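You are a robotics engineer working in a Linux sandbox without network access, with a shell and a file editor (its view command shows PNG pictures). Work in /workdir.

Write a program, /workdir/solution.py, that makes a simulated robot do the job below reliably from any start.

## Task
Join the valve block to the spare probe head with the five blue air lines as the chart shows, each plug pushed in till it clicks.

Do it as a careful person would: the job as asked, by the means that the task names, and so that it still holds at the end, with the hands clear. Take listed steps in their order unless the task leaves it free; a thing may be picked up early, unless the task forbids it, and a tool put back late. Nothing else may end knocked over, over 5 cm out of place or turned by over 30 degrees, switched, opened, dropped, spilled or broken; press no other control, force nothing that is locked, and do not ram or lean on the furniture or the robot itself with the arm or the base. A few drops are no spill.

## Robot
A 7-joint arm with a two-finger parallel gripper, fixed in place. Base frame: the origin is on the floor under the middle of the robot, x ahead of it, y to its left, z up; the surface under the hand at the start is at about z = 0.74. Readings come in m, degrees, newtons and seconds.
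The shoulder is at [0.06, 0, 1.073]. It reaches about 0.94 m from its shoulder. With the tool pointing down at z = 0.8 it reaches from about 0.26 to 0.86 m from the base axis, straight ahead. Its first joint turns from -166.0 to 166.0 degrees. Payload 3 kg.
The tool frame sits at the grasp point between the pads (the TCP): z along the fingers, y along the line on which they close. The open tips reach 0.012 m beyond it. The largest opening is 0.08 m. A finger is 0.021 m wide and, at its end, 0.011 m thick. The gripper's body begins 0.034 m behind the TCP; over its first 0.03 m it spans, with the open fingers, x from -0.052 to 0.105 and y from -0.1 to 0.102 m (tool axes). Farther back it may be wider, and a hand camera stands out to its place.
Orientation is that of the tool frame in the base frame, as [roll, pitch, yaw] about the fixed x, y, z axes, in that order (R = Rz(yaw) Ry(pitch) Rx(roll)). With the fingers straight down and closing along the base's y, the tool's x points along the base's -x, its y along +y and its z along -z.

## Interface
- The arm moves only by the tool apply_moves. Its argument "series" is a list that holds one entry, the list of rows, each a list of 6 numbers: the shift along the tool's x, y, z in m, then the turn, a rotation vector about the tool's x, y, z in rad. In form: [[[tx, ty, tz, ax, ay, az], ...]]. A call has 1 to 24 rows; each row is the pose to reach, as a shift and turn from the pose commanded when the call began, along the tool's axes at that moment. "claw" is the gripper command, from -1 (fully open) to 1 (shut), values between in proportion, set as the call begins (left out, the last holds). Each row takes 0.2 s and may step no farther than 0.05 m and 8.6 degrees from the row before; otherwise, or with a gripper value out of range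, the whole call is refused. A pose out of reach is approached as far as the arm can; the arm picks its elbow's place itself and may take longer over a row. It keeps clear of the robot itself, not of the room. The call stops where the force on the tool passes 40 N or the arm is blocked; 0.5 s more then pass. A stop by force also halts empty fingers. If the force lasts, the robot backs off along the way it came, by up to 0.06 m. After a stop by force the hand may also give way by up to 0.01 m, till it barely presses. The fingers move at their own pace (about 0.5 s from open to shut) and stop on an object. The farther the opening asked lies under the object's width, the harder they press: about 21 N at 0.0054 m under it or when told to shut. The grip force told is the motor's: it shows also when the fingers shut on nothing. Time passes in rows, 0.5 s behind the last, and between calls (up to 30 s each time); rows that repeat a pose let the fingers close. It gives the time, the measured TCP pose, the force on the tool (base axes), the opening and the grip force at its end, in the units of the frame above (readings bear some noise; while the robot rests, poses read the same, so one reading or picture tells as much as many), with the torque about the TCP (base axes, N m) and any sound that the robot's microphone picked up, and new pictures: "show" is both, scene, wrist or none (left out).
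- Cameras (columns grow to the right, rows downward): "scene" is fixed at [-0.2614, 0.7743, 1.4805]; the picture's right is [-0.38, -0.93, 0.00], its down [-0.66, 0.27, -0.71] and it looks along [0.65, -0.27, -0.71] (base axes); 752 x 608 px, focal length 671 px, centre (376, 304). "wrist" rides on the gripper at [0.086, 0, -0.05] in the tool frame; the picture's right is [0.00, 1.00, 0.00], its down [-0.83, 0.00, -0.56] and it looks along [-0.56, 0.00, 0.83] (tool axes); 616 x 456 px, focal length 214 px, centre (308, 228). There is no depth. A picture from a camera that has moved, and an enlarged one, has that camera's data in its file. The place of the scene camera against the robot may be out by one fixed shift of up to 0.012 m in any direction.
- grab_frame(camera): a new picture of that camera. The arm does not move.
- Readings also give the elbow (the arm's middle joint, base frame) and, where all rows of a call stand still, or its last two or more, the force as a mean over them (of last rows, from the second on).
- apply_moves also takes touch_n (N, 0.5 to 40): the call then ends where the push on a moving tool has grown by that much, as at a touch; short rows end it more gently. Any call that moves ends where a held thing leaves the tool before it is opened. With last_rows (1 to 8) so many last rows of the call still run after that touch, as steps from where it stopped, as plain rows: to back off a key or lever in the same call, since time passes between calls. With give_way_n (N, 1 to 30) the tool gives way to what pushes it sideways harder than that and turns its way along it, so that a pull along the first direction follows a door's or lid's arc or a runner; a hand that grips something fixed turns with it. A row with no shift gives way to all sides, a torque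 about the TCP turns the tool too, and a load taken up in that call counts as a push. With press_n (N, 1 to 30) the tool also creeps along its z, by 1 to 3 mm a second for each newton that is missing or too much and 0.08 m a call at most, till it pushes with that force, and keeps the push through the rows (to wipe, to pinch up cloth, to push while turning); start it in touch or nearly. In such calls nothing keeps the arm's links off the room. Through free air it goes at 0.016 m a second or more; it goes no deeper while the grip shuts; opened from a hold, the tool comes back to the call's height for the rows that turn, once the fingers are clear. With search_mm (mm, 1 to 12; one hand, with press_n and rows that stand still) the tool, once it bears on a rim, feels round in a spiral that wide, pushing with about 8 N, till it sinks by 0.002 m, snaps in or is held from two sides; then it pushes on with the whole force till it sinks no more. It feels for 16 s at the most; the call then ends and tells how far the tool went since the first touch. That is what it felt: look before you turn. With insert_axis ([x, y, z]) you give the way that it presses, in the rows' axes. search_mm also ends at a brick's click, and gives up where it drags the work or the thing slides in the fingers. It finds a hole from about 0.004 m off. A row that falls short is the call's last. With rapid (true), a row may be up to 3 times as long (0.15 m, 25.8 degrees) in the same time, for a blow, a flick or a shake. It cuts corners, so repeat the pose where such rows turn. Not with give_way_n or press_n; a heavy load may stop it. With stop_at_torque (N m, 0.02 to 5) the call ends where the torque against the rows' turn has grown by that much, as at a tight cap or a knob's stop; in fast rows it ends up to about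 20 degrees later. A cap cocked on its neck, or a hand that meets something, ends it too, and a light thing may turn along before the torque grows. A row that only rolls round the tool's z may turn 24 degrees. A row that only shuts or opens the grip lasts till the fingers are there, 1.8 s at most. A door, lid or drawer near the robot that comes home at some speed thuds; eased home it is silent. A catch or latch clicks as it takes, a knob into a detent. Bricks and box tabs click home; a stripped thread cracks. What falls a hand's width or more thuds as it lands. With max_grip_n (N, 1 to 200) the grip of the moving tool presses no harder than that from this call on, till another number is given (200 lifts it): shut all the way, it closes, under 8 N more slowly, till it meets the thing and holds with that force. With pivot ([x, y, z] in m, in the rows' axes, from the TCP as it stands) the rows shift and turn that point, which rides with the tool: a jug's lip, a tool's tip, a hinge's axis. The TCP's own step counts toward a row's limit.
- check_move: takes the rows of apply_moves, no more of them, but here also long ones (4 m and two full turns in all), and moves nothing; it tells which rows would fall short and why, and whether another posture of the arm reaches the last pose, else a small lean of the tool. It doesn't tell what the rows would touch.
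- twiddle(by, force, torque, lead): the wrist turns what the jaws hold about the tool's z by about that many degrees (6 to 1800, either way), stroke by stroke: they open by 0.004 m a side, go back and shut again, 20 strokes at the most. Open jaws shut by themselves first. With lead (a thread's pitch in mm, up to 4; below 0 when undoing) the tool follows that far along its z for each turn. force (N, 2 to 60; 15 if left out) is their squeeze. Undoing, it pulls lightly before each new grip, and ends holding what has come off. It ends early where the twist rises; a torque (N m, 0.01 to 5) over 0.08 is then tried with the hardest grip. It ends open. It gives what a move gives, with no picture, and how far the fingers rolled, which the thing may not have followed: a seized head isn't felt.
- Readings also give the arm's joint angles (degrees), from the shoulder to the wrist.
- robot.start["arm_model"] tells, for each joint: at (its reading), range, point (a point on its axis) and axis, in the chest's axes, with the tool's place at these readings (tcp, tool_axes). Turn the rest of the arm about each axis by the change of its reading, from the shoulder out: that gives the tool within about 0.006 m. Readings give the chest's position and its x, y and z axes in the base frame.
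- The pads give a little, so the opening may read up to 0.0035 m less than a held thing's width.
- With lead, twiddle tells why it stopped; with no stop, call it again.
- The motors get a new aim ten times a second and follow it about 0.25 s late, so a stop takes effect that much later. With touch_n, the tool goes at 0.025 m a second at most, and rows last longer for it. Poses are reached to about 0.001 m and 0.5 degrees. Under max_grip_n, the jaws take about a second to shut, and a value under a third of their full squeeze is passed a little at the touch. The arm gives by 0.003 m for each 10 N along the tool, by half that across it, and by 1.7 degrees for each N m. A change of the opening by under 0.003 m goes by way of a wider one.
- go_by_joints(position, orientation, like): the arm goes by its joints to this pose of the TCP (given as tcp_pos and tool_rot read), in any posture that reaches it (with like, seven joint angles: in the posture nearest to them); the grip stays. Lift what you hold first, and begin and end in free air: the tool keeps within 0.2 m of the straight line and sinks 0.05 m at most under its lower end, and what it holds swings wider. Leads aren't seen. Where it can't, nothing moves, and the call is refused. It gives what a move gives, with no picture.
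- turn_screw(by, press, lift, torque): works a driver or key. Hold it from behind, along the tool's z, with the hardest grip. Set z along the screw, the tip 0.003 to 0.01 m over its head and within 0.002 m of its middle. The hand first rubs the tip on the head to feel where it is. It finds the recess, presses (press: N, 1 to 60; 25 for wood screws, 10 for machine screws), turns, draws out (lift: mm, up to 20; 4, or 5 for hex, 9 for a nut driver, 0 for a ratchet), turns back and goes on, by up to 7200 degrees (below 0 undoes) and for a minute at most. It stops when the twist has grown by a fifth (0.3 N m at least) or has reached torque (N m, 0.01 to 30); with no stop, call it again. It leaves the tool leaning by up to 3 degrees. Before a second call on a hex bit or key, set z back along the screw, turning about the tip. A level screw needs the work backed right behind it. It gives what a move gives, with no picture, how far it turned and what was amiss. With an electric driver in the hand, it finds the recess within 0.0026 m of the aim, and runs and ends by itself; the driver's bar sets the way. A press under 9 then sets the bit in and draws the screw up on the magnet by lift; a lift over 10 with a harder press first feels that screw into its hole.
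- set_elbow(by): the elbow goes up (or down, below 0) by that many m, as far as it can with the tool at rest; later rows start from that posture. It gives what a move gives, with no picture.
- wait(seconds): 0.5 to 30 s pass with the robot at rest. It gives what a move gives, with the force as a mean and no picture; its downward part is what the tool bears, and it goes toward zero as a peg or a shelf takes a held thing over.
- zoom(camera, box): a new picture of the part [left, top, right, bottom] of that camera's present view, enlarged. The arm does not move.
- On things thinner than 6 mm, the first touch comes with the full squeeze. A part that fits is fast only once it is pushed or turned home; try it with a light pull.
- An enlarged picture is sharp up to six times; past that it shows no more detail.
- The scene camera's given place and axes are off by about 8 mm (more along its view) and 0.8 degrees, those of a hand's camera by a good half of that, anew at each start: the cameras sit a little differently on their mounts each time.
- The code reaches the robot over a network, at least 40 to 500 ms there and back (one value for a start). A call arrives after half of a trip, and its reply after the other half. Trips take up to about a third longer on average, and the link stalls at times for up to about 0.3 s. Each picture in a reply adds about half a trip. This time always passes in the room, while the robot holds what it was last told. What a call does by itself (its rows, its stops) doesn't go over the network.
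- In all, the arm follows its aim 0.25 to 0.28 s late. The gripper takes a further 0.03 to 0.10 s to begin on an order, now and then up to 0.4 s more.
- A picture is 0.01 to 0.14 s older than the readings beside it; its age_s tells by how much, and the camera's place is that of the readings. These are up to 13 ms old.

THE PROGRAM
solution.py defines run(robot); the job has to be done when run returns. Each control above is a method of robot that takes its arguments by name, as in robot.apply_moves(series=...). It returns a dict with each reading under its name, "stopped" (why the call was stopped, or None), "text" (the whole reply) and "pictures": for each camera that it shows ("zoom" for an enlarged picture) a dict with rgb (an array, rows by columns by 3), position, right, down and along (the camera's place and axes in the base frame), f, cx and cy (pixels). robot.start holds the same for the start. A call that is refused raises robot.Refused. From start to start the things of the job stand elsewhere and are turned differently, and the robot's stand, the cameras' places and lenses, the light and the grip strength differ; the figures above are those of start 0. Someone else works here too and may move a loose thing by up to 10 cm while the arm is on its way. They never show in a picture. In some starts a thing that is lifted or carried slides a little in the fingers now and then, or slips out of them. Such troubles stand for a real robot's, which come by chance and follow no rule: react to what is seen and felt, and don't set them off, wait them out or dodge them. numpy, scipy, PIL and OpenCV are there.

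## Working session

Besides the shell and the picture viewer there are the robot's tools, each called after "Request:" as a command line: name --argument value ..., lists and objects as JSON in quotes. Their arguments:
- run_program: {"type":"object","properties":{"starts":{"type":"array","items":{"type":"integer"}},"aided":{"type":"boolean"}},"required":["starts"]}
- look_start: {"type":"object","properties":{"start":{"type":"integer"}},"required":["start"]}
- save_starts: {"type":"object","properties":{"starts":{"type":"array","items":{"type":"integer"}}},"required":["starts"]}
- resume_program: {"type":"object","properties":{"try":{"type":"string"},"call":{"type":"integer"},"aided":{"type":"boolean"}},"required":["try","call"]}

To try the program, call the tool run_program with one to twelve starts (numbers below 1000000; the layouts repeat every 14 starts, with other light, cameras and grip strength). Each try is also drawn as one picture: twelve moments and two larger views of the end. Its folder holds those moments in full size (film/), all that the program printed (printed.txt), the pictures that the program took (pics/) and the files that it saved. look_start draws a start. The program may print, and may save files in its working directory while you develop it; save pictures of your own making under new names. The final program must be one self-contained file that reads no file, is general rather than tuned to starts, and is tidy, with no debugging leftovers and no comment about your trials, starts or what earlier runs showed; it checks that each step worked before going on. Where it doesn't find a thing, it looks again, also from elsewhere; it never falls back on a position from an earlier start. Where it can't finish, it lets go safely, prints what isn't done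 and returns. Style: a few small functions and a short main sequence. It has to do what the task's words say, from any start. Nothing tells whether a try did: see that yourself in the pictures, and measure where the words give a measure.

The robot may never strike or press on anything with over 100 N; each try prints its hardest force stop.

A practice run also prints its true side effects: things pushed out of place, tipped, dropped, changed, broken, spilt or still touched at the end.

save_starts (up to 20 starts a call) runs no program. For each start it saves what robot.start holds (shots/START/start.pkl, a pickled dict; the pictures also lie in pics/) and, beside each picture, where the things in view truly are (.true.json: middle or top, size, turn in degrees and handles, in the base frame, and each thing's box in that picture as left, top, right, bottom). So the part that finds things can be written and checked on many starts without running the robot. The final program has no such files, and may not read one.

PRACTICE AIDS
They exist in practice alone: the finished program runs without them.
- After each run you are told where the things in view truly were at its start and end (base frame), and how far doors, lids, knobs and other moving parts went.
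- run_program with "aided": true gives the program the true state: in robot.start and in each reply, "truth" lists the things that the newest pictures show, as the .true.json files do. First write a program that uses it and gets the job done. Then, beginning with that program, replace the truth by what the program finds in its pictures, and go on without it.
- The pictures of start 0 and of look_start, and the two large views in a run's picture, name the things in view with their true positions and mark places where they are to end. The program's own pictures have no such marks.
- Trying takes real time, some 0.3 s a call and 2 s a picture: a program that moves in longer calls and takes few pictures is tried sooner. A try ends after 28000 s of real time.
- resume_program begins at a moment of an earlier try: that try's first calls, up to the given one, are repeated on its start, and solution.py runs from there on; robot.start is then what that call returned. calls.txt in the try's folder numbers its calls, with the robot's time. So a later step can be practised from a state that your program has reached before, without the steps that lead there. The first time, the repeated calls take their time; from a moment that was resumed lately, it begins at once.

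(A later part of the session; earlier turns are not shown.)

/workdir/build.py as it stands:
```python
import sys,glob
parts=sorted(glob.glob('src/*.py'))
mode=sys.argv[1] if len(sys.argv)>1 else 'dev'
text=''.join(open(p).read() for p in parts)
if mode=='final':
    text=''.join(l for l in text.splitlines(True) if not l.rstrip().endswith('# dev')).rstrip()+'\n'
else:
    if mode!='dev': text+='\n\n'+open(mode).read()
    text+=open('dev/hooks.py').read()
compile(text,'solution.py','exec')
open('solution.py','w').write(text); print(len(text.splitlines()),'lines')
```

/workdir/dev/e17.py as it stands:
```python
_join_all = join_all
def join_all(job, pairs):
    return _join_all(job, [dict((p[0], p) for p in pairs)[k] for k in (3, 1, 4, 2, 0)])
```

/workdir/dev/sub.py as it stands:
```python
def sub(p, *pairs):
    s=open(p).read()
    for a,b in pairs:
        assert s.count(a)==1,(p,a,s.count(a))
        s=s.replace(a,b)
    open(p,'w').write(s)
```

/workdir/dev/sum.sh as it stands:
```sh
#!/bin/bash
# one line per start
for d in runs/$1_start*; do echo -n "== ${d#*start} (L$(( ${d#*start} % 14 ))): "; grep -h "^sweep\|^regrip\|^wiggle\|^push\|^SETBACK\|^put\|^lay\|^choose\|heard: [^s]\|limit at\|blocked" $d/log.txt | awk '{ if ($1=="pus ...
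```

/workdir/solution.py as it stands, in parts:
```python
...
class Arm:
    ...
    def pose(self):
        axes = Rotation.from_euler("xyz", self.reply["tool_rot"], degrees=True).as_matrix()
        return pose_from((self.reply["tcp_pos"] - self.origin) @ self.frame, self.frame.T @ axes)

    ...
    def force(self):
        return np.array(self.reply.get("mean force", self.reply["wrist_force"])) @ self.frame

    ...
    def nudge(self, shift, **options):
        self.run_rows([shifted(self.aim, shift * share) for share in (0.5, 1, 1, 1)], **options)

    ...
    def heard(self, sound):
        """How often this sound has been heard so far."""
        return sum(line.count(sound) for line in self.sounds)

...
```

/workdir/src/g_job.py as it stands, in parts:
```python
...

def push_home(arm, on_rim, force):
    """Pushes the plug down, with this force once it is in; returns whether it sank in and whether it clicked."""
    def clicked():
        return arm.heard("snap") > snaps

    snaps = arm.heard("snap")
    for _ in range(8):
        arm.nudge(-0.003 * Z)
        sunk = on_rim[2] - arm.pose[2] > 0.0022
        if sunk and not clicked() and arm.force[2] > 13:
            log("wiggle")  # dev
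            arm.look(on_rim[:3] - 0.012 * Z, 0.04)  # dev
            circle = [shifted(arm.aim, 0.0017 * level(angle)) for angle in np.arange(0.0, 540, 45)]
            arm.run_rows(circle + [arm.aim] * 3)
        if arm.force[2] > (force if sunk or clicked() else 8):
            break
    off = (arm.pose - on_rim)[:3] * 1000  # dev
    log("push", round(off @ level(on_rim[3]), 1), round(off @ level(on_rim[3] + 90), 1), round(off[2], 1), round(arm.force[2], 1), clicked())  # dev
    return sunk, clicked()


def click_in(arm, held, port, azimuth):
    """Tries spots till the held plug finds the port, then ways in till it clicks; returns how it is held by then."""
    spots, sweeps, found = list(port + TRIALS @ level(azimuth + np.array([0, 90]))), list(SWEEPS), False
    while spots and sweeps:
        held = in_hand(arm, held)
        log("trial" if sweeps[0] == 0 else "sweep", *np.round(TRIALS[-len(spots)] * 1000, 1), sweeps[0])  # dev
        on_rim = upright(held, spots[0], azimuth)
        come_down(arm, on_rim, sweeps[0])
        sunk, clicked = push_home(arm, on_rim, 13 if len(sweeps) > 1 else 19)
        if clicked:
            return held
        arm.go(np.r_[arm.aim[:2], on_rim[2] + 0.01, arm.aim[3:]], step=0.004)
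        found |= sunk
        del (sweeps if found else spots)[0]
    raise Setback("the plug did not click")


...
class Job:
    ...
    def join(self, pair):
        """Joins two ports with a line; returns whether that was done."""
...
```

View /workdir/v/a.png

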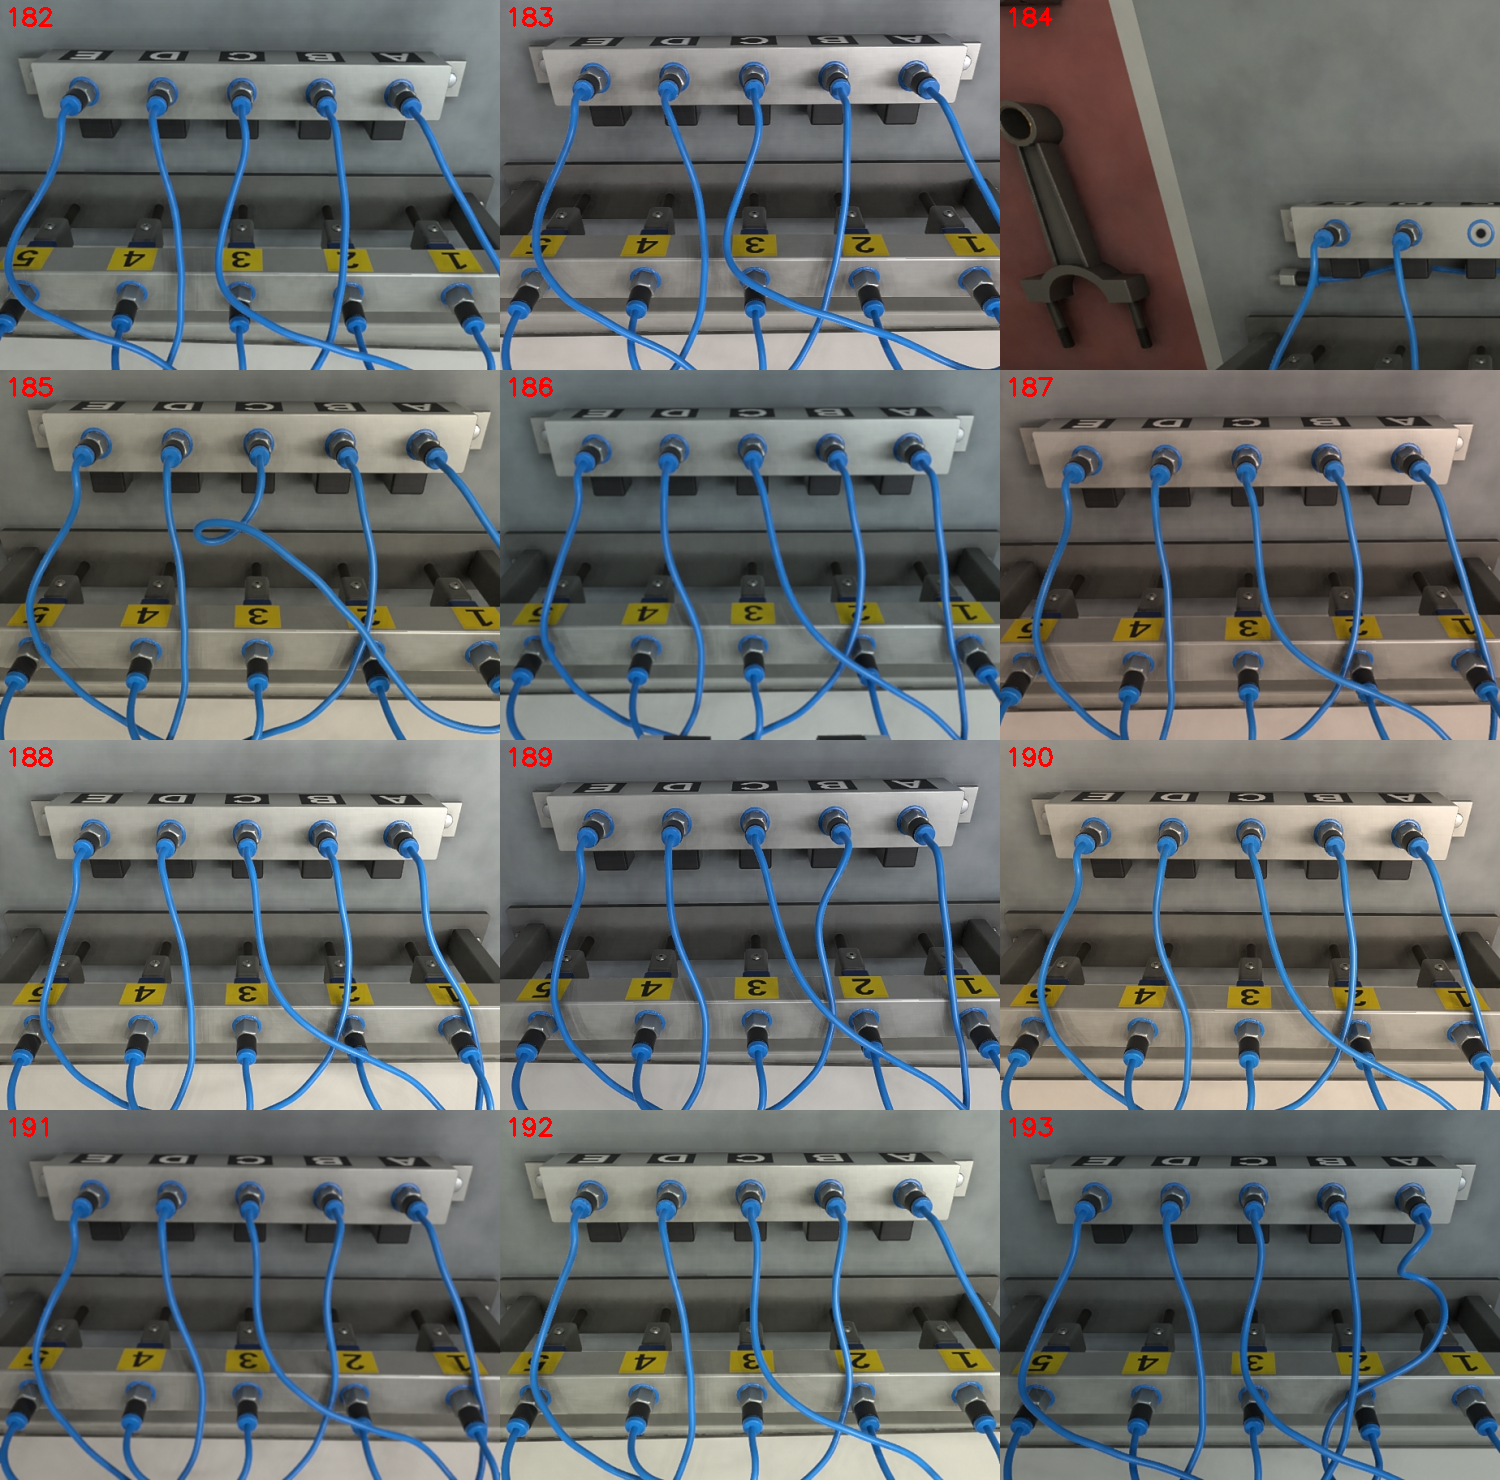

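```bash
cd /workdir; cat > /tmp/t71.py <<'E'
import glob,re,collections,numpy as np
rows=[]
for f in sorted(glob.glob('runs/04[5-9]_*/log.txt')+glob.glob('runs/050*/log.txt')):
    seq=[];w=0;sw=0
    for l in open(f):
        if l.startswith(('trial','sweep')): seq=[];w=0;sw=l.split()[-1]
        elif l.startswith('wiggle'): w+=1; seq.append('w')
        elif 'push_home]' in l:
            m=re.match(r'\s*\[\d+ push_home\] \[([^\]]*)\].* F \[([^\]]*)\]',l); p=[float(v) for v in m[1].split()]; F=[float(v) for v in m[2].split()]
            seq.append((p[2],F[2],'snap' in l)); xy=p[:2]
        elif l.startswith('push'):
            t=l.split(); z=float(t[3]); z0=[s for s in seq if s!='w'][-1][0]-z
            if w or (t[5]=='True' and z>-9.2):
                k=np.argmin([abs(xy[0]-p*(64 if xy[1]>50 else 48)) for p in range(-2,3)])
                print(f[5:17],('12345' if xy[1]>50 else 'ABCDE')[k],sw,' '.join('w' if s=='w' else f"{z0-s[0]:.1f}/{s[1]:.0f}{'*' if s[2] else ''}" for s in seq))
            rows.append((z,t[5]=='True',w))
z=np.array([r[0] for r in rows if r[1] and not r[2]]); print(len(z),np.percentile(z,[0,1,5,50,95,99,100]))
E
python /tmp/t71.py
```

```text
045_start112 4 0 1.4/0 3.3/3 4.1/6 5.8/9 6.8/11 8.2/14 w 9.2/13
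045_start112 4 0.014 1.9/1 3.4/4 4.5/5 5.6/9 7.4/12 8.3/14 w 8.9/13
045_start112 4 -0.014 1.9/2 3.1/4 4.6/6 5.6/10 6.7/13 w 7.3/12 7.9/17 w 8.3/14
045_start112 4 0.014 1.4/1 3.3/4 5.1/7 6.0/10 7.7/11 7.8/17 w 8.2/14 8.2/20 w 8.5/20
045_start112 4 0 1.5/0 3.0/4 4.3/5 5.4/9 6.4/12 8.3/15 w 8.8/12 8.8/17 w 9.2/18
045_start112 4 0.014 1.4/2 3.0/4 4.6/7 5.7/11 7.0/12 8.1/15 w 8.4/13* 8.4/20
045_start112 2 0 1.2/1 3.2/4 4.3/6 5.5/10 6.8/13 8.3/15 w 8.7/15
045_start115 2 0 1.3/0 3.4/3 4.6/6 6.5/12 8.3/16 w 9.0/13
045_start116 E 0 2.1/-0 2.8/7 2.9/12 3.2/20 w 8.1/8 10.0/11 12.0/13*
045_start116 4 0 2.7/0 3.2/3 5.0/6 6.4/10 7.1/13 w 8.2/11 8.4/16 w 9.3/15
045_start116 4 0 2.3/0 2.7/5 3.1/9 3.7/14 w 6.9/9 7.2/12 10.9/11* 11.0/18
045_start116 2 0 1.9/1 3.5/2 4.9/5 6.3/8 7.6/13 8.7/16 w 9.8/14
045_start116 2 0.014 2.2/1 3.8/4 4.9/6 6.4/8 7.9/12 9.2/16 w 9.9/16
045_start116 2 -0.014 2.4/1 4.3/3 5.9/6 6.7/9 7.9/12 10.2/14 w 10.7/13* 11.6/17
045_start117 4 0 0.7/2 2.8/4 4.4/7 5.9/12 7.3/15 w 8.1/14
045_start117 4 0.014 1.2/0 3.1/3 4.8/6 6.3/10 7.5/14 w 7.9/12 8.9/16 w 9.4/16
045_start117 4 -0.014 1.6/1 4.2/4 5.1/8 6.1/12 7.5/16 w 8.3/14
045_start117 4 0.014 1.4/1 3.7/4 4.9/7 6.4/11 7.5/16 w 8.1/14 8.5/21 w 8.8/19 8.9/25 w 9.9/25
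045_start117 4 0 1.6/2 3.3/4 5.0/8 6.4/12 7.5/15 w 8.0/14
045_start117 4 0.014 1.8/1 3.4/3 5.6/6 6.8/11 8.3/14 w 8.8/12 9.5/17 w 10.0/16
045_start117 4 -0.014 2.2/0 3.5/4 5.2/7 6.3/11 7.2/15 w 8.3/13
045_start117 4 0.014 1.9/-0 3.7/4 5.1/6 6.1/10 7.3/14 w 8.3/13 8.8/20 w 9.3/17 9.4/24 w 10.2/22
045_start117 4 0 1.8/1 3.7/5 5.4/8 7.2/12 8.0/16 w 8.4/14
045_start117 4 0.014 1.6/1 3.2/3 4.9/8 6.8/12 7.4/14 w 8.3/15
045_start117 4 -0.014 1.0/0 3.7/4 4.9/6 6.4/11 7.8/14 w 8.2/12 8.7/18 w 9.2/19
045_start117 4 0.014 2.0/2 4.0/4 5.0/8 6.4/11 7.3/15 w 7.7/14 8.1/22 w 8.5/22
045_start117 4 0 1.7/2 3.8/5 4.8/8 6.2/11 7.6/15 w 8.7/14
045_start117 4 0.014 1.6/1 3.7/4 4.9/8 6.1/11 7.3/15 w 8.1/14
045_start117 4 -0.014 1.6/1 3.4/5 4.8/8 6.1/13 7.6/16 w 8.2/14
045_start117 4 0.014 1.4/1 3.4/4 4.7/6 6.5/11 7.4/15 w 7.8/16 8.9/19* 9.0/25
045_start118 4 0 2.3/3 3.6/5 4.8/8 5.8/12 7.5/15 w 8.3/13
045_start118 4 0.014 2.5/1 3.7/4 6.0/8 6.5/12 8.2/14 w 8.5/14
045_start118 4 -0.014 1.4/1 3.1/3 4.9/6 5.9/10 7.6/13 w 8.0/13 8.7/16 w 8.9/17
045_start118 4 0.014 1.5/1 3.1/3 4.6/5 6.2/9 7.5/14 w 8.0/13 9.0/18 w 9.4/18* 9.8/21
045_start122 5 0 2.0/2 3.5/6 5.7/10 7.2/14 w 7.5/12 8.1/18 w 8.9/15
045_start122 4 0 1.7/0 3.7/3 4.9/8 5.7/11 7.0/15 w 8.9/13 10.0/15 w 11.0/14
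045_start122 4 0.014 1.3/0 3.2/5 3.5/11 3.8/18 w 7.5/9 8.3/12 9.7/16 w 10.8/13
045_start123 C 0 0.8/1 2.7/4 3.9/8 5.5/11 8.9/9* 9.0/16
045_start123 4 0 1.9/1 3.2/4 4.6/7 5.8/10 7.1/13 7.6/17 w 8.5/17
045_start123 4 0.014 1.6/1 2.9/4 4.5/6 5.6/10 7.2/12 8.1/15 w 8.5/16
045_start123 4 -0.014 1.4/1 3.7/3 4.9/7 5.8/9 7.4/13 8.5/17 w 9.1/16
045_start123 4 0.014 2.0/2 2.4/4 3.0/9 3.3/15 w 6.4/8 6.8/12 8.0/15 w 8.5/16 10.3/18* 10.7/23
045_start123 2 0 1.2/2 2.7/4 4.1/7 4.8/10 6.0/14 w 6.6/11 7.5/17 w 7.9/15
045_start124 A 0 1.4/2 3.4/4 4.8/8 6.1/13 8.9/14 w 9.9/11 11.4/15 w 13.5/12 15.6/12* 16.6/16
046_start125 C 0 1.4/4 3.4/6 4.9/10 6.3/14 w 7.8/10 8.9/15*
046_start126 C 0 1.4/3 3.1/6 4.6/8 5.8/13 w 6.3/12 7.6/13 8.8/17*
046_start127 C 0 0.9/3 2.8/5 4.2/8 5.0/11 7.7/14 w 8.4/12 9.4/18*
046_start129 4 0 1.7/3 3.8/4 5.4/8 6.5/13 w 8.0/8 9.8/12* 10.2/18
046_start129 C 0 1.1/4 3.2/7 4.9/12 7.3/13 w 8.1/9 9.2/17*
046_start130 C 0 1.5/3 3.4/6 4.5/9 5.5/12 8.0/15 w 8.3/15
046_start130 C 0.014 1.0/3 2.5/7 3.8/10 5.2/15 w 5.7/13 7.2/18 w 8.3/15 8.9/19* 10.0/24
046_start131 C 0 1.2/3 2.8/5 4.3/10 6.0/15 w 7.6/11 8.4/16 w 9.3/14*
046_start132 C 0 1.4/3 3.3/7 5.2/10 5.9/15 w 8.1/9 9.0/15*
046_start133 C 0 1.1/3 3.1/7 4.3/10 5.7/14 w 7.7/10 8.1/14 w 9.1/16*
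046_start134 C 0 1.4/3 3.3/7 4.8/10 5.7/15 w 7.6/11 8.6/16*
046_start135 C 0 1.1/3 3.5/6 5.1/10 6.5/14 w 7.8/11 9.1/14*
046_start135 1 0 1.6/2 3.4/4 4.5/8 5.6/11 7.1/14 w 7.5/15
046_start135 1 0.014 1.2/2 3.2/4 4.4/7 5.5/10 7.0/12 7.6/16 w 8.2/16
046_start136 C 0 1.2/3 3.0/7 4.7/10 5.8/15 w 7.9/9 9.4/14*
046_start137 5 0 1.7/1 3.7/4 5.1/6 6.2/10 7.5/14 w 9.9/9 11.3/10* 11.9/14
046_start137 C 0 1.6/4 3.0/5 4.5/9 5.7/13 8.2/14 w 8.9/12* 9.4/17
047_start139 1 0 0.3/-0 2.5/2 4.0/4 5.8/8 6.5/11 7.9/16 w 8.8/16
047_start139 1 0.014 2.1/2 4.3/6 5.3/9 6.0/11 7.3/13 8.1/18 w 9.1/18
047_start139 1 -0.014 2.2/2 4.1/5 5.0/6 5.7/10 6.7/13 w 8.2/14
047_start139 1 0.014 1.4/0 2.9/3 4.1/5 5.2/8 6.3/12 7.7/13 w 8.5/14 8.6/17 w 9.3/18 9.3/22 w 9.5/4*
047_start141 1 0 1.0/2 2.5/4 3.8/7 4.9/11 9.1/11* 9.1/17
047_start144 D 0 1.1/2 3.4/6 4.9/10 8.0/8* 8.9/13 9.0/23
047_start144 B 0 0.8/1 3.3/4 4.1/7 5.4/11 9.1/10* 9.1/17
047_start147 4 0 0.8/3 2.8/6 4.0/10 7.5/9* 8.5/12 8.6/18
047_start148 3 0 2.3/0 2.7/6 2.9/11 3.0/15 w 7.2/8 7.9/12 12.1/12* 12.1/15
047_start149 1 0 1.8/1 3.7/4 4.8/7 5.8/10 7.3/12 8.1/16 w 9.0/15
047_start149 1 0.014 1.6/0 2.5/5 4.6/6 5.5/8 6.8/12 7.8/15 w 8.5/14
047_start149 1 -0.014 2.0/1 3.5/4 4.7/6 6.0/10 7.4/12 8.4/16 w 8.9/14
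047_start149 1 0.014 1.4/0 3.1/3 4.7/5 5.6/9 7.6/12 8.0/16 w 8.8/14 9.3/19 w 10.7/16* 10.9/22
048_start117 4 0 2.0/2 3.7/4 4.8/7 6.4/12 7.7/15 w 8.3/14
048_start118 5 0 1.1/2 2.5/5 4.2/8 7.9/9* 8.9/13
048_start122 5 0 2.1/-0 2.6/7 2.9/14 w 6.2/6 6.3/10 9.9/11* 10.4/18
048_start132 2 0 0.8/1 2.7/6 3.9/8 5.1/10 6.8/13 w 7.2/13
048_start154 2 0 0.3/0 2.6/3 4.0/5 5.0/10 6.2/12 7.9/14 w 8.4/15
049_start151 A 0 0.5/3 2.3/5 3.2/8 6.1/9 8.0/11* 8.3/18
049_start153 2 0 1.0/2 3.2/5 4.4/8 4.8/12 6.0/17 w 6.7/14
049_start153 2 0.012 0.9/1 2.5/3 4.0/6 5.2/10 7.2/12 7.7/16 w 9.1/14*
049_start161 2 0 0.5/0 2.7/3 3.7/6 5.2/8 6.2/11 7.4/14 w 8.7/13 8.8/19 w 9.3/17
049_start161 2 0.012 1.4/1 3.3/4 4.4/6 5.7/10 7.6/13 8.1/14 w 8.8/14
049_start162 2 0 1.3/1 3.1/4 4.1/7 4.6/11 5.2/15 w 6.1/16
049_start162 2 0.012 1.1/1 3.0/3 4.4/6 5.5/10 6.4/13 w 7.4/12 7.7/17 w 8.3/15
049_start163 C 0 1.2/2 2.5/4 4.0/9 5.3/14 w 7.8/7 9.1/12* 9.9/19
049_start163 2 0 0.9/2 2.8/5 4.3/7 5.6/11 6.9/14 w 7.3/15
049_start163 2 0.012 1.5/2 3.5/6 4.8/8 5.6/10 7.7/14 w 8.2/15
049_start163 2 -0.016 1.3/1 3.7/4 4.7/7 6.1/11 7.2/14 w 7.7/13
049_start163 2 0.02 1.9/1 3.9/4 5.1/7 6.4/10 7.2/14 w 7.6/12 8.1/17 w 8.7/18 8.8/22 w 9.6/20
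049_start163 2 0 1.7/2 3.4/5 4.6/8 5.6/11 7.2/15 w 8.0/13 8.3/19 w 9.2/16*
050_start168 5 0 1.4/3 3.2/5 4.0/8 5.1/11 8.5/9* 9.0/14
050_start169 4 0 0.6/3 2.9/5 4.3/8 7.1/10 8.9/11* 8.9/17
050_start173 2 0 2.3/2 3.4/6 5.2/7 5.9/11 7.5/16 w 8.0/14
050_start174 D 0 1.4/2 3.8/6 5.0/8 6.5/14 w 8.5/11 9.9/13* 10.5/18
050_start177 1 0 1.2/0 3.2/3 4.2/5 5.2/9 7.3/12 8.3/14 w 8.4/15
050_start179 3 0 1.8/0 2.1/5 2.4/10 2.6/15 w 7.5/8 7.9/12 11.0/10* 11.5/16
667 [-13.7   -11.8   -11.2   -10.2    -9.5    -9.066  -8.3  ]
```

```bash
cd /workdir; python - <<'E'
exec(open('dev/sub.py').read())
sub('src/g_job.py',
('''def push_home(arm, on_rim, force):
    """Pushes the plug down, with this force once it is in; returns whether it sank in and whether it clicked."""
''','''def push_home(arm, on_rim, firmly):
    """Pushes the plug down, wiggling it if it sticks; returns whether it sank in and whether it clicked."""
'''),
('''    snaps = arm.heard("snap")
    for _ in range(8):
        arm.nudge(-0.003 * Z)
        sunk = on_rim[2] - arm.pose[2] > 0.0022
        if sunk and not clicked() and arm.force[2] > 13:
''','''    snaps, force = arm.heard("snap"), 19 if firmly else 13
    for _ in range(8):
        arm.nudge(-0.003 * Z)
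        depth = on_rim[2] - arm.pose[2]
        sunk, on_hose = depth > 0.0022, depth > 0.0066 and not firmly
        if sunk and arm.force[2] > 13 and not (clicked() or on_hose):
'''),
("push_home(arm, on_rim, 13 if len(sweeps) > 1 else 19)","push_home(arm, on_rim, firmly=len(sweeps) == 1)"))
E
python build.py dev/e17.py; grep -n "def push_home" -A 24 solution.py
```

```text
1281 lines
894:def push_home(arm, on_rim, firmly):
895-    """Pushes the plug down, wiggling it if it sticks; returns whether it sank in and whether it clicked."""
896-    def clicked():
897-        return arm.heard("snap") > snaps
898-
899-    snaps, force = arm.heard("snap"), 19 if firmly else 13
900-    for _ in range(8):
901-        arm.nudge(-0.003 * Z)
902-        depth = on_rim[2] - arm.pose[2]
903-        sunk, on_hose = depth > 0.0022, depth > 0.0066 and not firmly
904-        if sunk and arm.force[2] > 13 and not (clicked() or on_hose):
905-            log("wiggle")  # dev
906-            arm.look(on_rim[:3] - 0.012 * Z, 0.04)  # dev
907-            circle = [shifted(arm.aim, 0.0017 * level(angle)) for angle in np.arange(0.0, 540, 45)]
908-            arm.run_rows(circle + [arm.aim] * 3)
909-        if arm.force[2] > (force if sunk or clicked() else 8):
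910-            break
911-    off = (arm.pose - on_rim)[:3] * 1000  # dev
912-    log("push", round(off @ level(on_rim[3]), 1), round(off @ level(on_rim[3] + 90), 1), round(off[2], 1), round(arm.force[2], 1), clicked())  # dev
913-    return sunk, clicked()
914-
915-
916-def click_in(arm, held, port, azimuth):
917-    """Tries spots till the held plug finds the port, then ways in till it clicks; returns how it is held by then."""
918-    spots, sweeps, found = list(port + TRIALS @ level(azimuth + np.array([0, 90]))), list(SWEEPS), False
```

Request:
run_program --starts '[153,161,162,163,177,193]'

```text
start 153: the program ran to its end; ended at 785 s after 470 calls; force stops 0; side effects: none; picture: runs/053_start153/film.png
truly, at the start (base frame, m): blue air line middle [0.017, 0.456, 0.743]; air line plug middle [-0.101, 0.576, 0.746], turned 138.0 degrees; air line plug middle [0.131, 0.331, 0.746], turned 129.0 degrees; blue air line middle [0.049, 0.5, 0.743]; air line plug middle [-0.079, 0.611, 0.746], turned 136.0 degrees; air line plug middle [0.172, 0.384, 0.746], turned 130.0 degrees; blue air line middle [0.02, 0.586, 0.743]; air line plug middle [-0.1, 0.705, 0.746], turned 132.0 degrees; air line plug middle [0.136, 0.463, 0.746], turned 127.0 degrees; blue air line middle [0.15, 0.555, 0.743]; air line plug middle [0.021, 0.662, 0.746], turned 127.0 degrees; air line plug middle [0.275, 0.442, 0.746], turned 114.0 degrees; blue air line middle [0.036, 0.599, 0.746]; air line plug middle [0.007, 0.746, 0.746], turned 134.0 degrees; air line plug middle [-0.041, 0.464, 0.746], turned -135.0 degrees; connecting rod middle [0.378, 0.439, 0.75], turned -45.0 degrees
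truly, at the end (base frame, m): blue air line middle [0.168, 0.711, 0.868]; air line plug middle [0.135, 0.806, 0.861], turned 89.0 degrees; air line plug middle [0.158, 0.648, 0.785], turned -167.0 degrees; blue air line middle [0.204, 0.717, 0.871]; air line plug middle [0.27, 0.67, 0.861], turned 95.0 degrees; air line plug middle [0.124, 0.682, 0.785], turned -165.0 degrees; blue air line middle [0.266, 0.653, 0.868]; air line plug middle [0.225, 0.715, 0.861], turned 92.0 degrees; air line plug middle [0.226, 0.58, 0.785], turned -165.0 degrees; blue air line middle [0.129, 0.777, 0.886]; air line plug middle [0.18, 0.761, 0.861], turned 90.0 degrees; air line plug middle [0.09, 0.716, 0.785], turned -166.0 degrees; blue air line middle [0.263, 0.662, 0.878]; air line plug middle [0.316, 0.625, 0.861], turned 73.0 degrees; air line plug middle [0.192, 0.614, 0.785], turned -146.0 degrees; spring retainer middle [-0.18, 0.689, 0.757], turned -45.0 degrees
All five lines are joined.
real time 860

start 161: the program ran to its end; ended at 796 s after 485 calls; force stops 0; side effects: none; picture: runs/053_start161/film.png
truly, at the start (base frame, m): blue air line middle [0.136, 0.428, 0.743]; air line plug middle [0.016, 0.548, 0.746], turned 132.0 degrees; air line plug middle [0.251, 0.305, 0.746], turned 127.0 degrees; blue air line middle [0.228, 0.423, 0.744]; air line plug middle [0.105, 0.536, 0.746], turned 3.0 degrees; air line plug middle [0.358, 0.315, 0.746], turned 103.0 degrees; blue air line middle [0.159, 0.498, 0.744]; air line plug middle [0.029, 0.605, 0.746], turned 122.0 degrees; air line plug middle [0.291, 0.4, 0.747], turned -24.0 degrees; blue air line middle [0.241, 0.499, 0.743]; air line plug middle [0.12, 0.617,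 0.746], turned 132.0 degrees; air line plug middle [0.357, 0.377, 0.746], turned 127.0 degrees; blue air line middle [0.244, 0.559, 0.743]; air line plug middle [0.131, 0.684, 0.746], turned 129.0 degrees; air line plug middle [0.353, 0.43, 0.746], turned 123.0 degrees
truly, at the end (base frame, m): blue air line middle [0.41, 0.582, 0.868]; air line plug middle [0.367, 0.645, 0.861], turned 85.0 degrees; air line plug middle [0.367, 0.51, 0.785], turned -168.0 degrees; blue air line middle [0.347, 0.65, 0.872]; air line plug middle [0.266, 0.611, 0.785], turned 137.0 degrees; air line plug middle [0.412, 0.599, 0.862], turned -151.0 degrees; blue air line middle [0.401, 0.592, 0.877]; air line plug middle [0.333, 0.543, 0.785], turned 28.0 degrees; air line plug middle [0.457, 0.554, 0.861], turned -96.0 degrees; blue air line middle [0.31, 0.642, 0.869]; air line plug middle [0.276, 0.735, 0.861], turned 90.0 degrees; air line plug middle [0.299, 0.577, 0.785], turned -170.0 degrees; blue air line middle [0.271, 0.706, 0.886]; air line plug middle [0.322, 0.69, 0.861], turned 91.0 degrees; air line plug middle [0.232, 0.645, 0.785], turned -167.0 degrees; spring retainer middle [-0.038, 0.618, 0.757], turned -45.0 degrees
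All five lines are joined.
real time 877

start 162: the program ran to its end; ended at 975 s after 493 calls; force stops 0; side effects: none; picture: runs/053_start162/film.png
truly, at the start (base frame, m): blue air line middle [0.112, 0.369, 0.743]; air line plug middle [-0.007, 0.489, 0.746], turned 132.0 degrees; air line plug middle [0.226, 0.245, 0.746], turned 126.0 degrees; blue air line middle [0.116, 0.445, 0.743]; air line plug middle [-0.008, 0.559, 0.746], turned 134.0 degrees; air line plug middle [0.236, 0.326, 0.746], turned 129.0 degrees; blue air line middle [0.132, 0.48, 0.743]; air line plug middle [0.01, 0.598, 0.746], turned 132.0 degrees; air line plug middle [0.249, 0.359, 0.746], turned 123.0 degrees; blue air line middle [0.169, 0.507, 0.743]; air line plug middle [0.05, 0.627, 0.746], turned 132.0 degrees; air line plug middle [0.283, 0.383, 0.746], turned 126.0 degrees; blue air line middle [0.142, 0.564, 0.743]; air line plug middle [0.015, 0.676, 0.746], turned 135.0 degrees; air line plug middle [0.264, 0.447, 0.746], turned 130.0 degrees; spring retainer middle [-0.109, 0.618, 0.757], turned -45.0 degrees
truly, at the end (base frame, m): blue air line middle [0.338, 0.579, 0.863]; air line plug middle [0.296, 0.645, 0.861], turned 91.0 degrees; air line plug middle [0.297, 0.51, 0.785], turned -160.0 degrees; blue air line middle [0.333, 0.59, 0.875]; air line plug middle [0.263, 0.543, 0.785], turned 9.0 degrees; air line plug middle [0.386, 0.554, 0.861], turned -101.0 degrees; blue air line middle [0.273, 0.645, 0.871]; air line plug middle [0.341, 0.599, 0.862], turned 90.0 degrees; air line plug middle [0.195, 0.611, 0.785], turned -157.0 degrees; blue air line middle [0.254, 0.658, 0.862]; air line plug middle [0.205,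 0.735, 0.861], turned 95.0 degrees; air line plug middle [0.229, 0.577, 0.785], turned -166.0 degrees; blue air line middle [0.236, 0.682, 0.873]; air line plug middle [0.161, 0.645, 0.785], turned -43.0 degrees; air line plug middle [0.25, 0.69, 0.861], turned -32.0 degrees; spring retainer middle [-0.109, 0.618, 0.757], turned -45.0 degrees
All five lines are joined.
real time 903

start 163: the program ran to its end; ended at 923 s after 513 calls; force stops 0; side effects: none; picture: runs/053_start163/film.png
truly, at the start (base frame, m): blue air line middle [0.06, 0.445, 0.743]; air line plug middle [-0.062, 0.562, 0.746], turned 133.0 degrees; air line plug middle [0.178, 0.325, 0.746], turned 128.0 degrees; blue air line middle [0.081, 0.471, 0.743]; air line plug middle [-0.04, 0.589, 0.746], turned 133.0 degrees; air line plug middle [0.197, 0.349, 0.746], turned 127.0 degrees; blue air line middle [0.075, 0.538, 0.743]; air line plug middle [-0.046, 0.655, 0.746], turned 133.0 degrees; air line plug middle [0.193, 0.417, 0.746], turned 127.0 degrees; blue air line middle [0.137, 0.512, 0.743]; air line plug middle [0.021, 0.635, 0.746], turned 130.0 degrees; air line plug middle [0.248, 0.385, 0.746], turned 125.0 degrees; blue air line middle [0.168, 0.552, 0.743]; air line plug middle [0.057, 0.68, 0.746], turned 128.0 degrees; air line plug middle [0.275, 0.421, 0.746], turned 122.0 degrees; spring retainer middle [-0.144, 0.653, 0.757], turned -45.0 degrees
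truly, at the end (base frame, m): blue air line middle [0.303, 0.616, 0.868]; air line plug middle [0.26, 0.68, 0.861], turned 79.0 degrees; air line plug middle [0.261, 0.545, 0.785], turned -171.0 degrees; blue air line middle [0.24, 0.683, 0.871]; air line plug middle [0.16, 0.647, 0.786], turned 13.0 degrees; air line plug middle [0.306, 0.635, 0.861], turned -90.0 degrees; blue air line middle [0.295, 0.626, 0.878]; air line plug middle [0.228, 0.579, 0.785], turned 24.0 degrees; air line plug middle [0.351, 0.589, 0.861], turned -93.0 degrees; blue air line middle [0.197, 0.673, 0.865]; air line plug middle [0.17, 0.77, 0.861], turned 85.0 degrees; air line plug middle [0.193, 0.613, 0.785], turned -167.0 degrees; blue air line middle [0.17, 0.743, 0.882]; air line plug middle [0.215, 0.725, 0.861], turned 89.0 degrees; air line plug middle [0.125, 0.681, 0.785], turned -172.0 degrees; spring retainer middle [-0.144, 0.653, 0.757], turned -45.0 degrees
All five lines are joined.
real time 877

start 177: the program ran to its end; ended at 902 s after 471 calls; force stops 0; side effects: none; picture: runs/053_start177/film.png
truly, at the start (base frame, m): blue air line middle [0.06, 0.445, 0.743]; air line plug middle [-0.062, 0.562, 0.746], turned 133.0 degrees; air line plug middle [0.178, 0.325, 0.746], turned 128.0 degrees; blue air line middle [0.081, 0.471, 0.743]; air line plug middle [-0.04, 0.589, 0.746], turned 133.0 degrees; air line plug middle [0.197, 0.349, 0.746], turned 127.0 degrees; blue air line middle [0.075, 0.538, 0.743]; air line plug middle [-0.046, 0.655, 0.746], turned 133.0 degrees; air line plug middle [0.193, 0.417, 0.746], turned 127.0 degrees; blue air line middle [0.137, 0.512, 0.743]; air line plug middle [0.021, 0.635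, 0.746], turned 130.0 degrees; air line plug middle [0.248, 0.385, 0.746], turned 125.0 degrees; blue air line middle [0.168, 0.552, 0.743]; air line plug middle [0.057, 0.68, 0.746], turned 128.0 degrees; air line plug middle [0.275, 0.421, 0.746], turned 122.0 degrees; spring retainer middle [-0.144, 0.653, 0.757], turned -45.0 degrees
truly, at the end (base frame, m): blue air line middle [0.301, 0.609, 0.874]; air line plug middle [0.26, 0.68, 0.861], turned 87.0 degrees; air line plug middle [0.261, 0.545, 0.785], turned -169.0 degrees; blue air line middle [0.243, 0.682, 0.871]; air line plug middle [0.159, 0.647, 0.785], turned 5.0 degrees; air line plug middle [0.306, 0.635, 0.861], turned -101.0 degrees; blue air line middle [0.29, 0.625, 0.881]; air line plug middle [0.227, 0.579, 0.785], turned 32.0 degrees; air line plug middle [0.351, 0.59, 0.861], turned -44.0 degrees; blue air line middle [0.168, 0.743, 0.883]; air line plug middle [0.215, 0.725, 0.861], turned 86.0 degrees; air line plug middle [0.126, 0.681, 0.785], turned -167.0 degrees; blue air line middle [0.201, 0.674, 0.865]; air line plug middle [0.17, 0.77, 0.862], turned 92.0 degrees; air line plug middle [0.193, 0.613, 0.785], turned -155.0 degrees; spring retainer middle [-0.144, 0.653, 0.757], turned -45.0 degrees
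Line B-4: the plug is not where it was seen.
All five lines are joined.
real time 871

start 193: the program ran to its end; ended at 818 s after 502 calls; force stops 0; side effects: none; picture: runs/053_start193/film.png
truly, at the start (base frame, m): blue air line middle [0.113, 0.498, 0.743]; air line plug middle [-0.012, 0.611, 0.746], turned 135.0 degrees; air line plug middle [0.234, 0.381, 0.746], turned 129.0 degrees; blue air line middle [0.151, 0.591, 0.743]; air line plug middle [0.065, 0.737, 0.747], turned 123.0 degrees; air line plug middle [0.232, 0.443, 0.747], turned 120.0 degrees; blue air line middle [0.238, 0.711, 0.81]; air line plug middle [0.349, 0.81, 0.831], turned 127.0 degrees; air line plug middle [0.178, 0.575, 0.749], turned -17.0 degrees; blue air line middle [0.177, 0.578, 0.744]; air line plug middle [0.036, 0.67, 0.746], turned 15.0 degrees; air line plug middle [0.312, 0.479, 0.746], turned 92.0 degrees; blue air line middle [0.26, 0.595, 0.743]; air line plug middle [0.143, 0.716, 0.746], turned 131.0 degrees; air line plug middle [0.373, 0.469, 0.746], turned 125.0 degrees; bearing shell middle [0.358, 0.292, 0.75], turned -45.0 degrees
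truly, at the end (base frame, m): blue air line middle [0.408, 0.648, 0.876]; air line plug middle [0.366, 0.715, 0.861], turned 90.0 degrees; air line plug middle [0.367, 0.58, 0.785], turned -172.0 degrees; blue air line middle [0.356, 0.715, 0.87]; air line plug middle [0.412, 0.67, 0.861], turned 22.0 degrees; air line plug middle [0.265, 0.682, 0.785], turned -152.0 degrees; blue air line middle [0.399, 0.662, 0.878]; air line plug middle [0.457, 0.625, 0.862], turned 119.0 degrees; air line plug middle [0.333, 0.614, 0.785], turned -146.0 degrees; blue air line middle [0.272, 0.777, 0.885]; air line plug middle [0.321, 0.761, 0.861], turned 89.0 degrees; air line plug middle [0.232, 0.716, 0.785], turned -166.0 degrees; blue air line middle [0.309, 0.711, 0.868]; air line plug middle [0.276, 0.806, 0.861], turned 87.0 degrees; air line plug middle [0.299, 0.648, 0.786], turned -167.0 degrees; spring retainer middle [-0.038, 0.689, 0.757], turned -45.0 degrees
All five lines are joined.
real time 858
```

```bash
cd /workdir; sh dev/sum.sh 053; sed -i "s#glob.glob('runs/04\[5-9\]_\*/log.txt')+glob.glob('runs/050\*/log.txt')#glob.glob('runs/053*/log.txt')#; s/if w or (t\[5\]=='True' and z>-9.2)/if w or (t[5]=='True' and z>-9.2) or (t[5]=='False' and z<-3)/" /tmp/t71.py; python /tmp/t71.py; cp -r src old/src_ctx9b; python build.py final; cp solution.py old/final_9b.py; diff old/final_9a.py solution.py; awk 'length>120' solution.py
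```

```text
== 153 (L13): Dl+ Dr+ Dl+ D+ Dl+ D+ Dl+ D+ oput Dl+ DvS+ ports ABCDE12345
== 161 (L7): Dl+ D+ Dl+ D+ Dl+ D+ oput Dl+ D+ oput Dl+ DvS+ ports ABCDE12345
== 162 (L8): Dl+ D+ Dl+ D+ Dl+ D+ oput Dl+ D+ oput Dl+ DwvS+ ports ABCDE12345
== 163 (L9): Dl+ oput D+ Dl+ D+ Dl+ D+ oput Dl+ D+ oput Dl+ DvS+ ports ABCDE12345
== 177 (L9): Dl+ Dr+ o[the plug is not where it was seen] Dl+ D+ Dl+ D+ oput Dl+ D+ Dl+ D+ ports ABCDE12345
== 193 (L11): oput Dl+ Dr+ Dl+ D+ Dl+ D+ oput Dl+ D+ oput Dl+ D+ ports ABCDE12345
053_start153 2 0 1.4/0 3.6/3 4.5/6 6.0/8 6.8/12 8.5/14
053_start161 2 0 0.7/-0 2.8/2 4.4/5 5.8/8 6.8/12 8.2/15
053_start162 2 0 1.2/1 2.7/5 3.7/9 4.5/12 5.2/17 w 5.5/18
053_start163 2 0 0.5/0 2.6/4 4.2/6 5.2/9 6.9/12 7.7/17
60 [-11.4   -11.341 -10.91  -10.3    -9.695  -9.4    -9.4  ]
1208 lines
882,883c882,883
< def push_home(arm, on_rim, force):
<     """Pushes the plug down, with this force once it is in; returns whether it sank in and whether it clicked."""
---
> def push_home(arm, on_rim, firmly):
>     """Pushes the plug down, wiggling it if it sticks; returns whether it sank in and whether it clicked."""
887c887
<     snaps = arm.heard("snap")
---
>     snaps, force = arm.heard("snap"), 19 if firmly else 13
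890,891c890,892
<         sunk = on_rim[2] - arm.pose[2] > 0.0022
<         if sunk and not clicked() and arm.force[2] > 13:
---
>         depth = on_rim[2] - arm.pose[2]
>         sunk, on_hose = depth > 0.0022, depth > 0.0066 and not firmly
>         if sunk and arm.force[2] > 13 and not (clicked() or on_hose):
906c907
<         sunk, clicked = push_home(arm, on_rim, 13 if len(sweeps) > 1 else 19)
---
>         sunk, clicked = push_home(arm, on_rim, firmly=len(sweeps) == 1)
```

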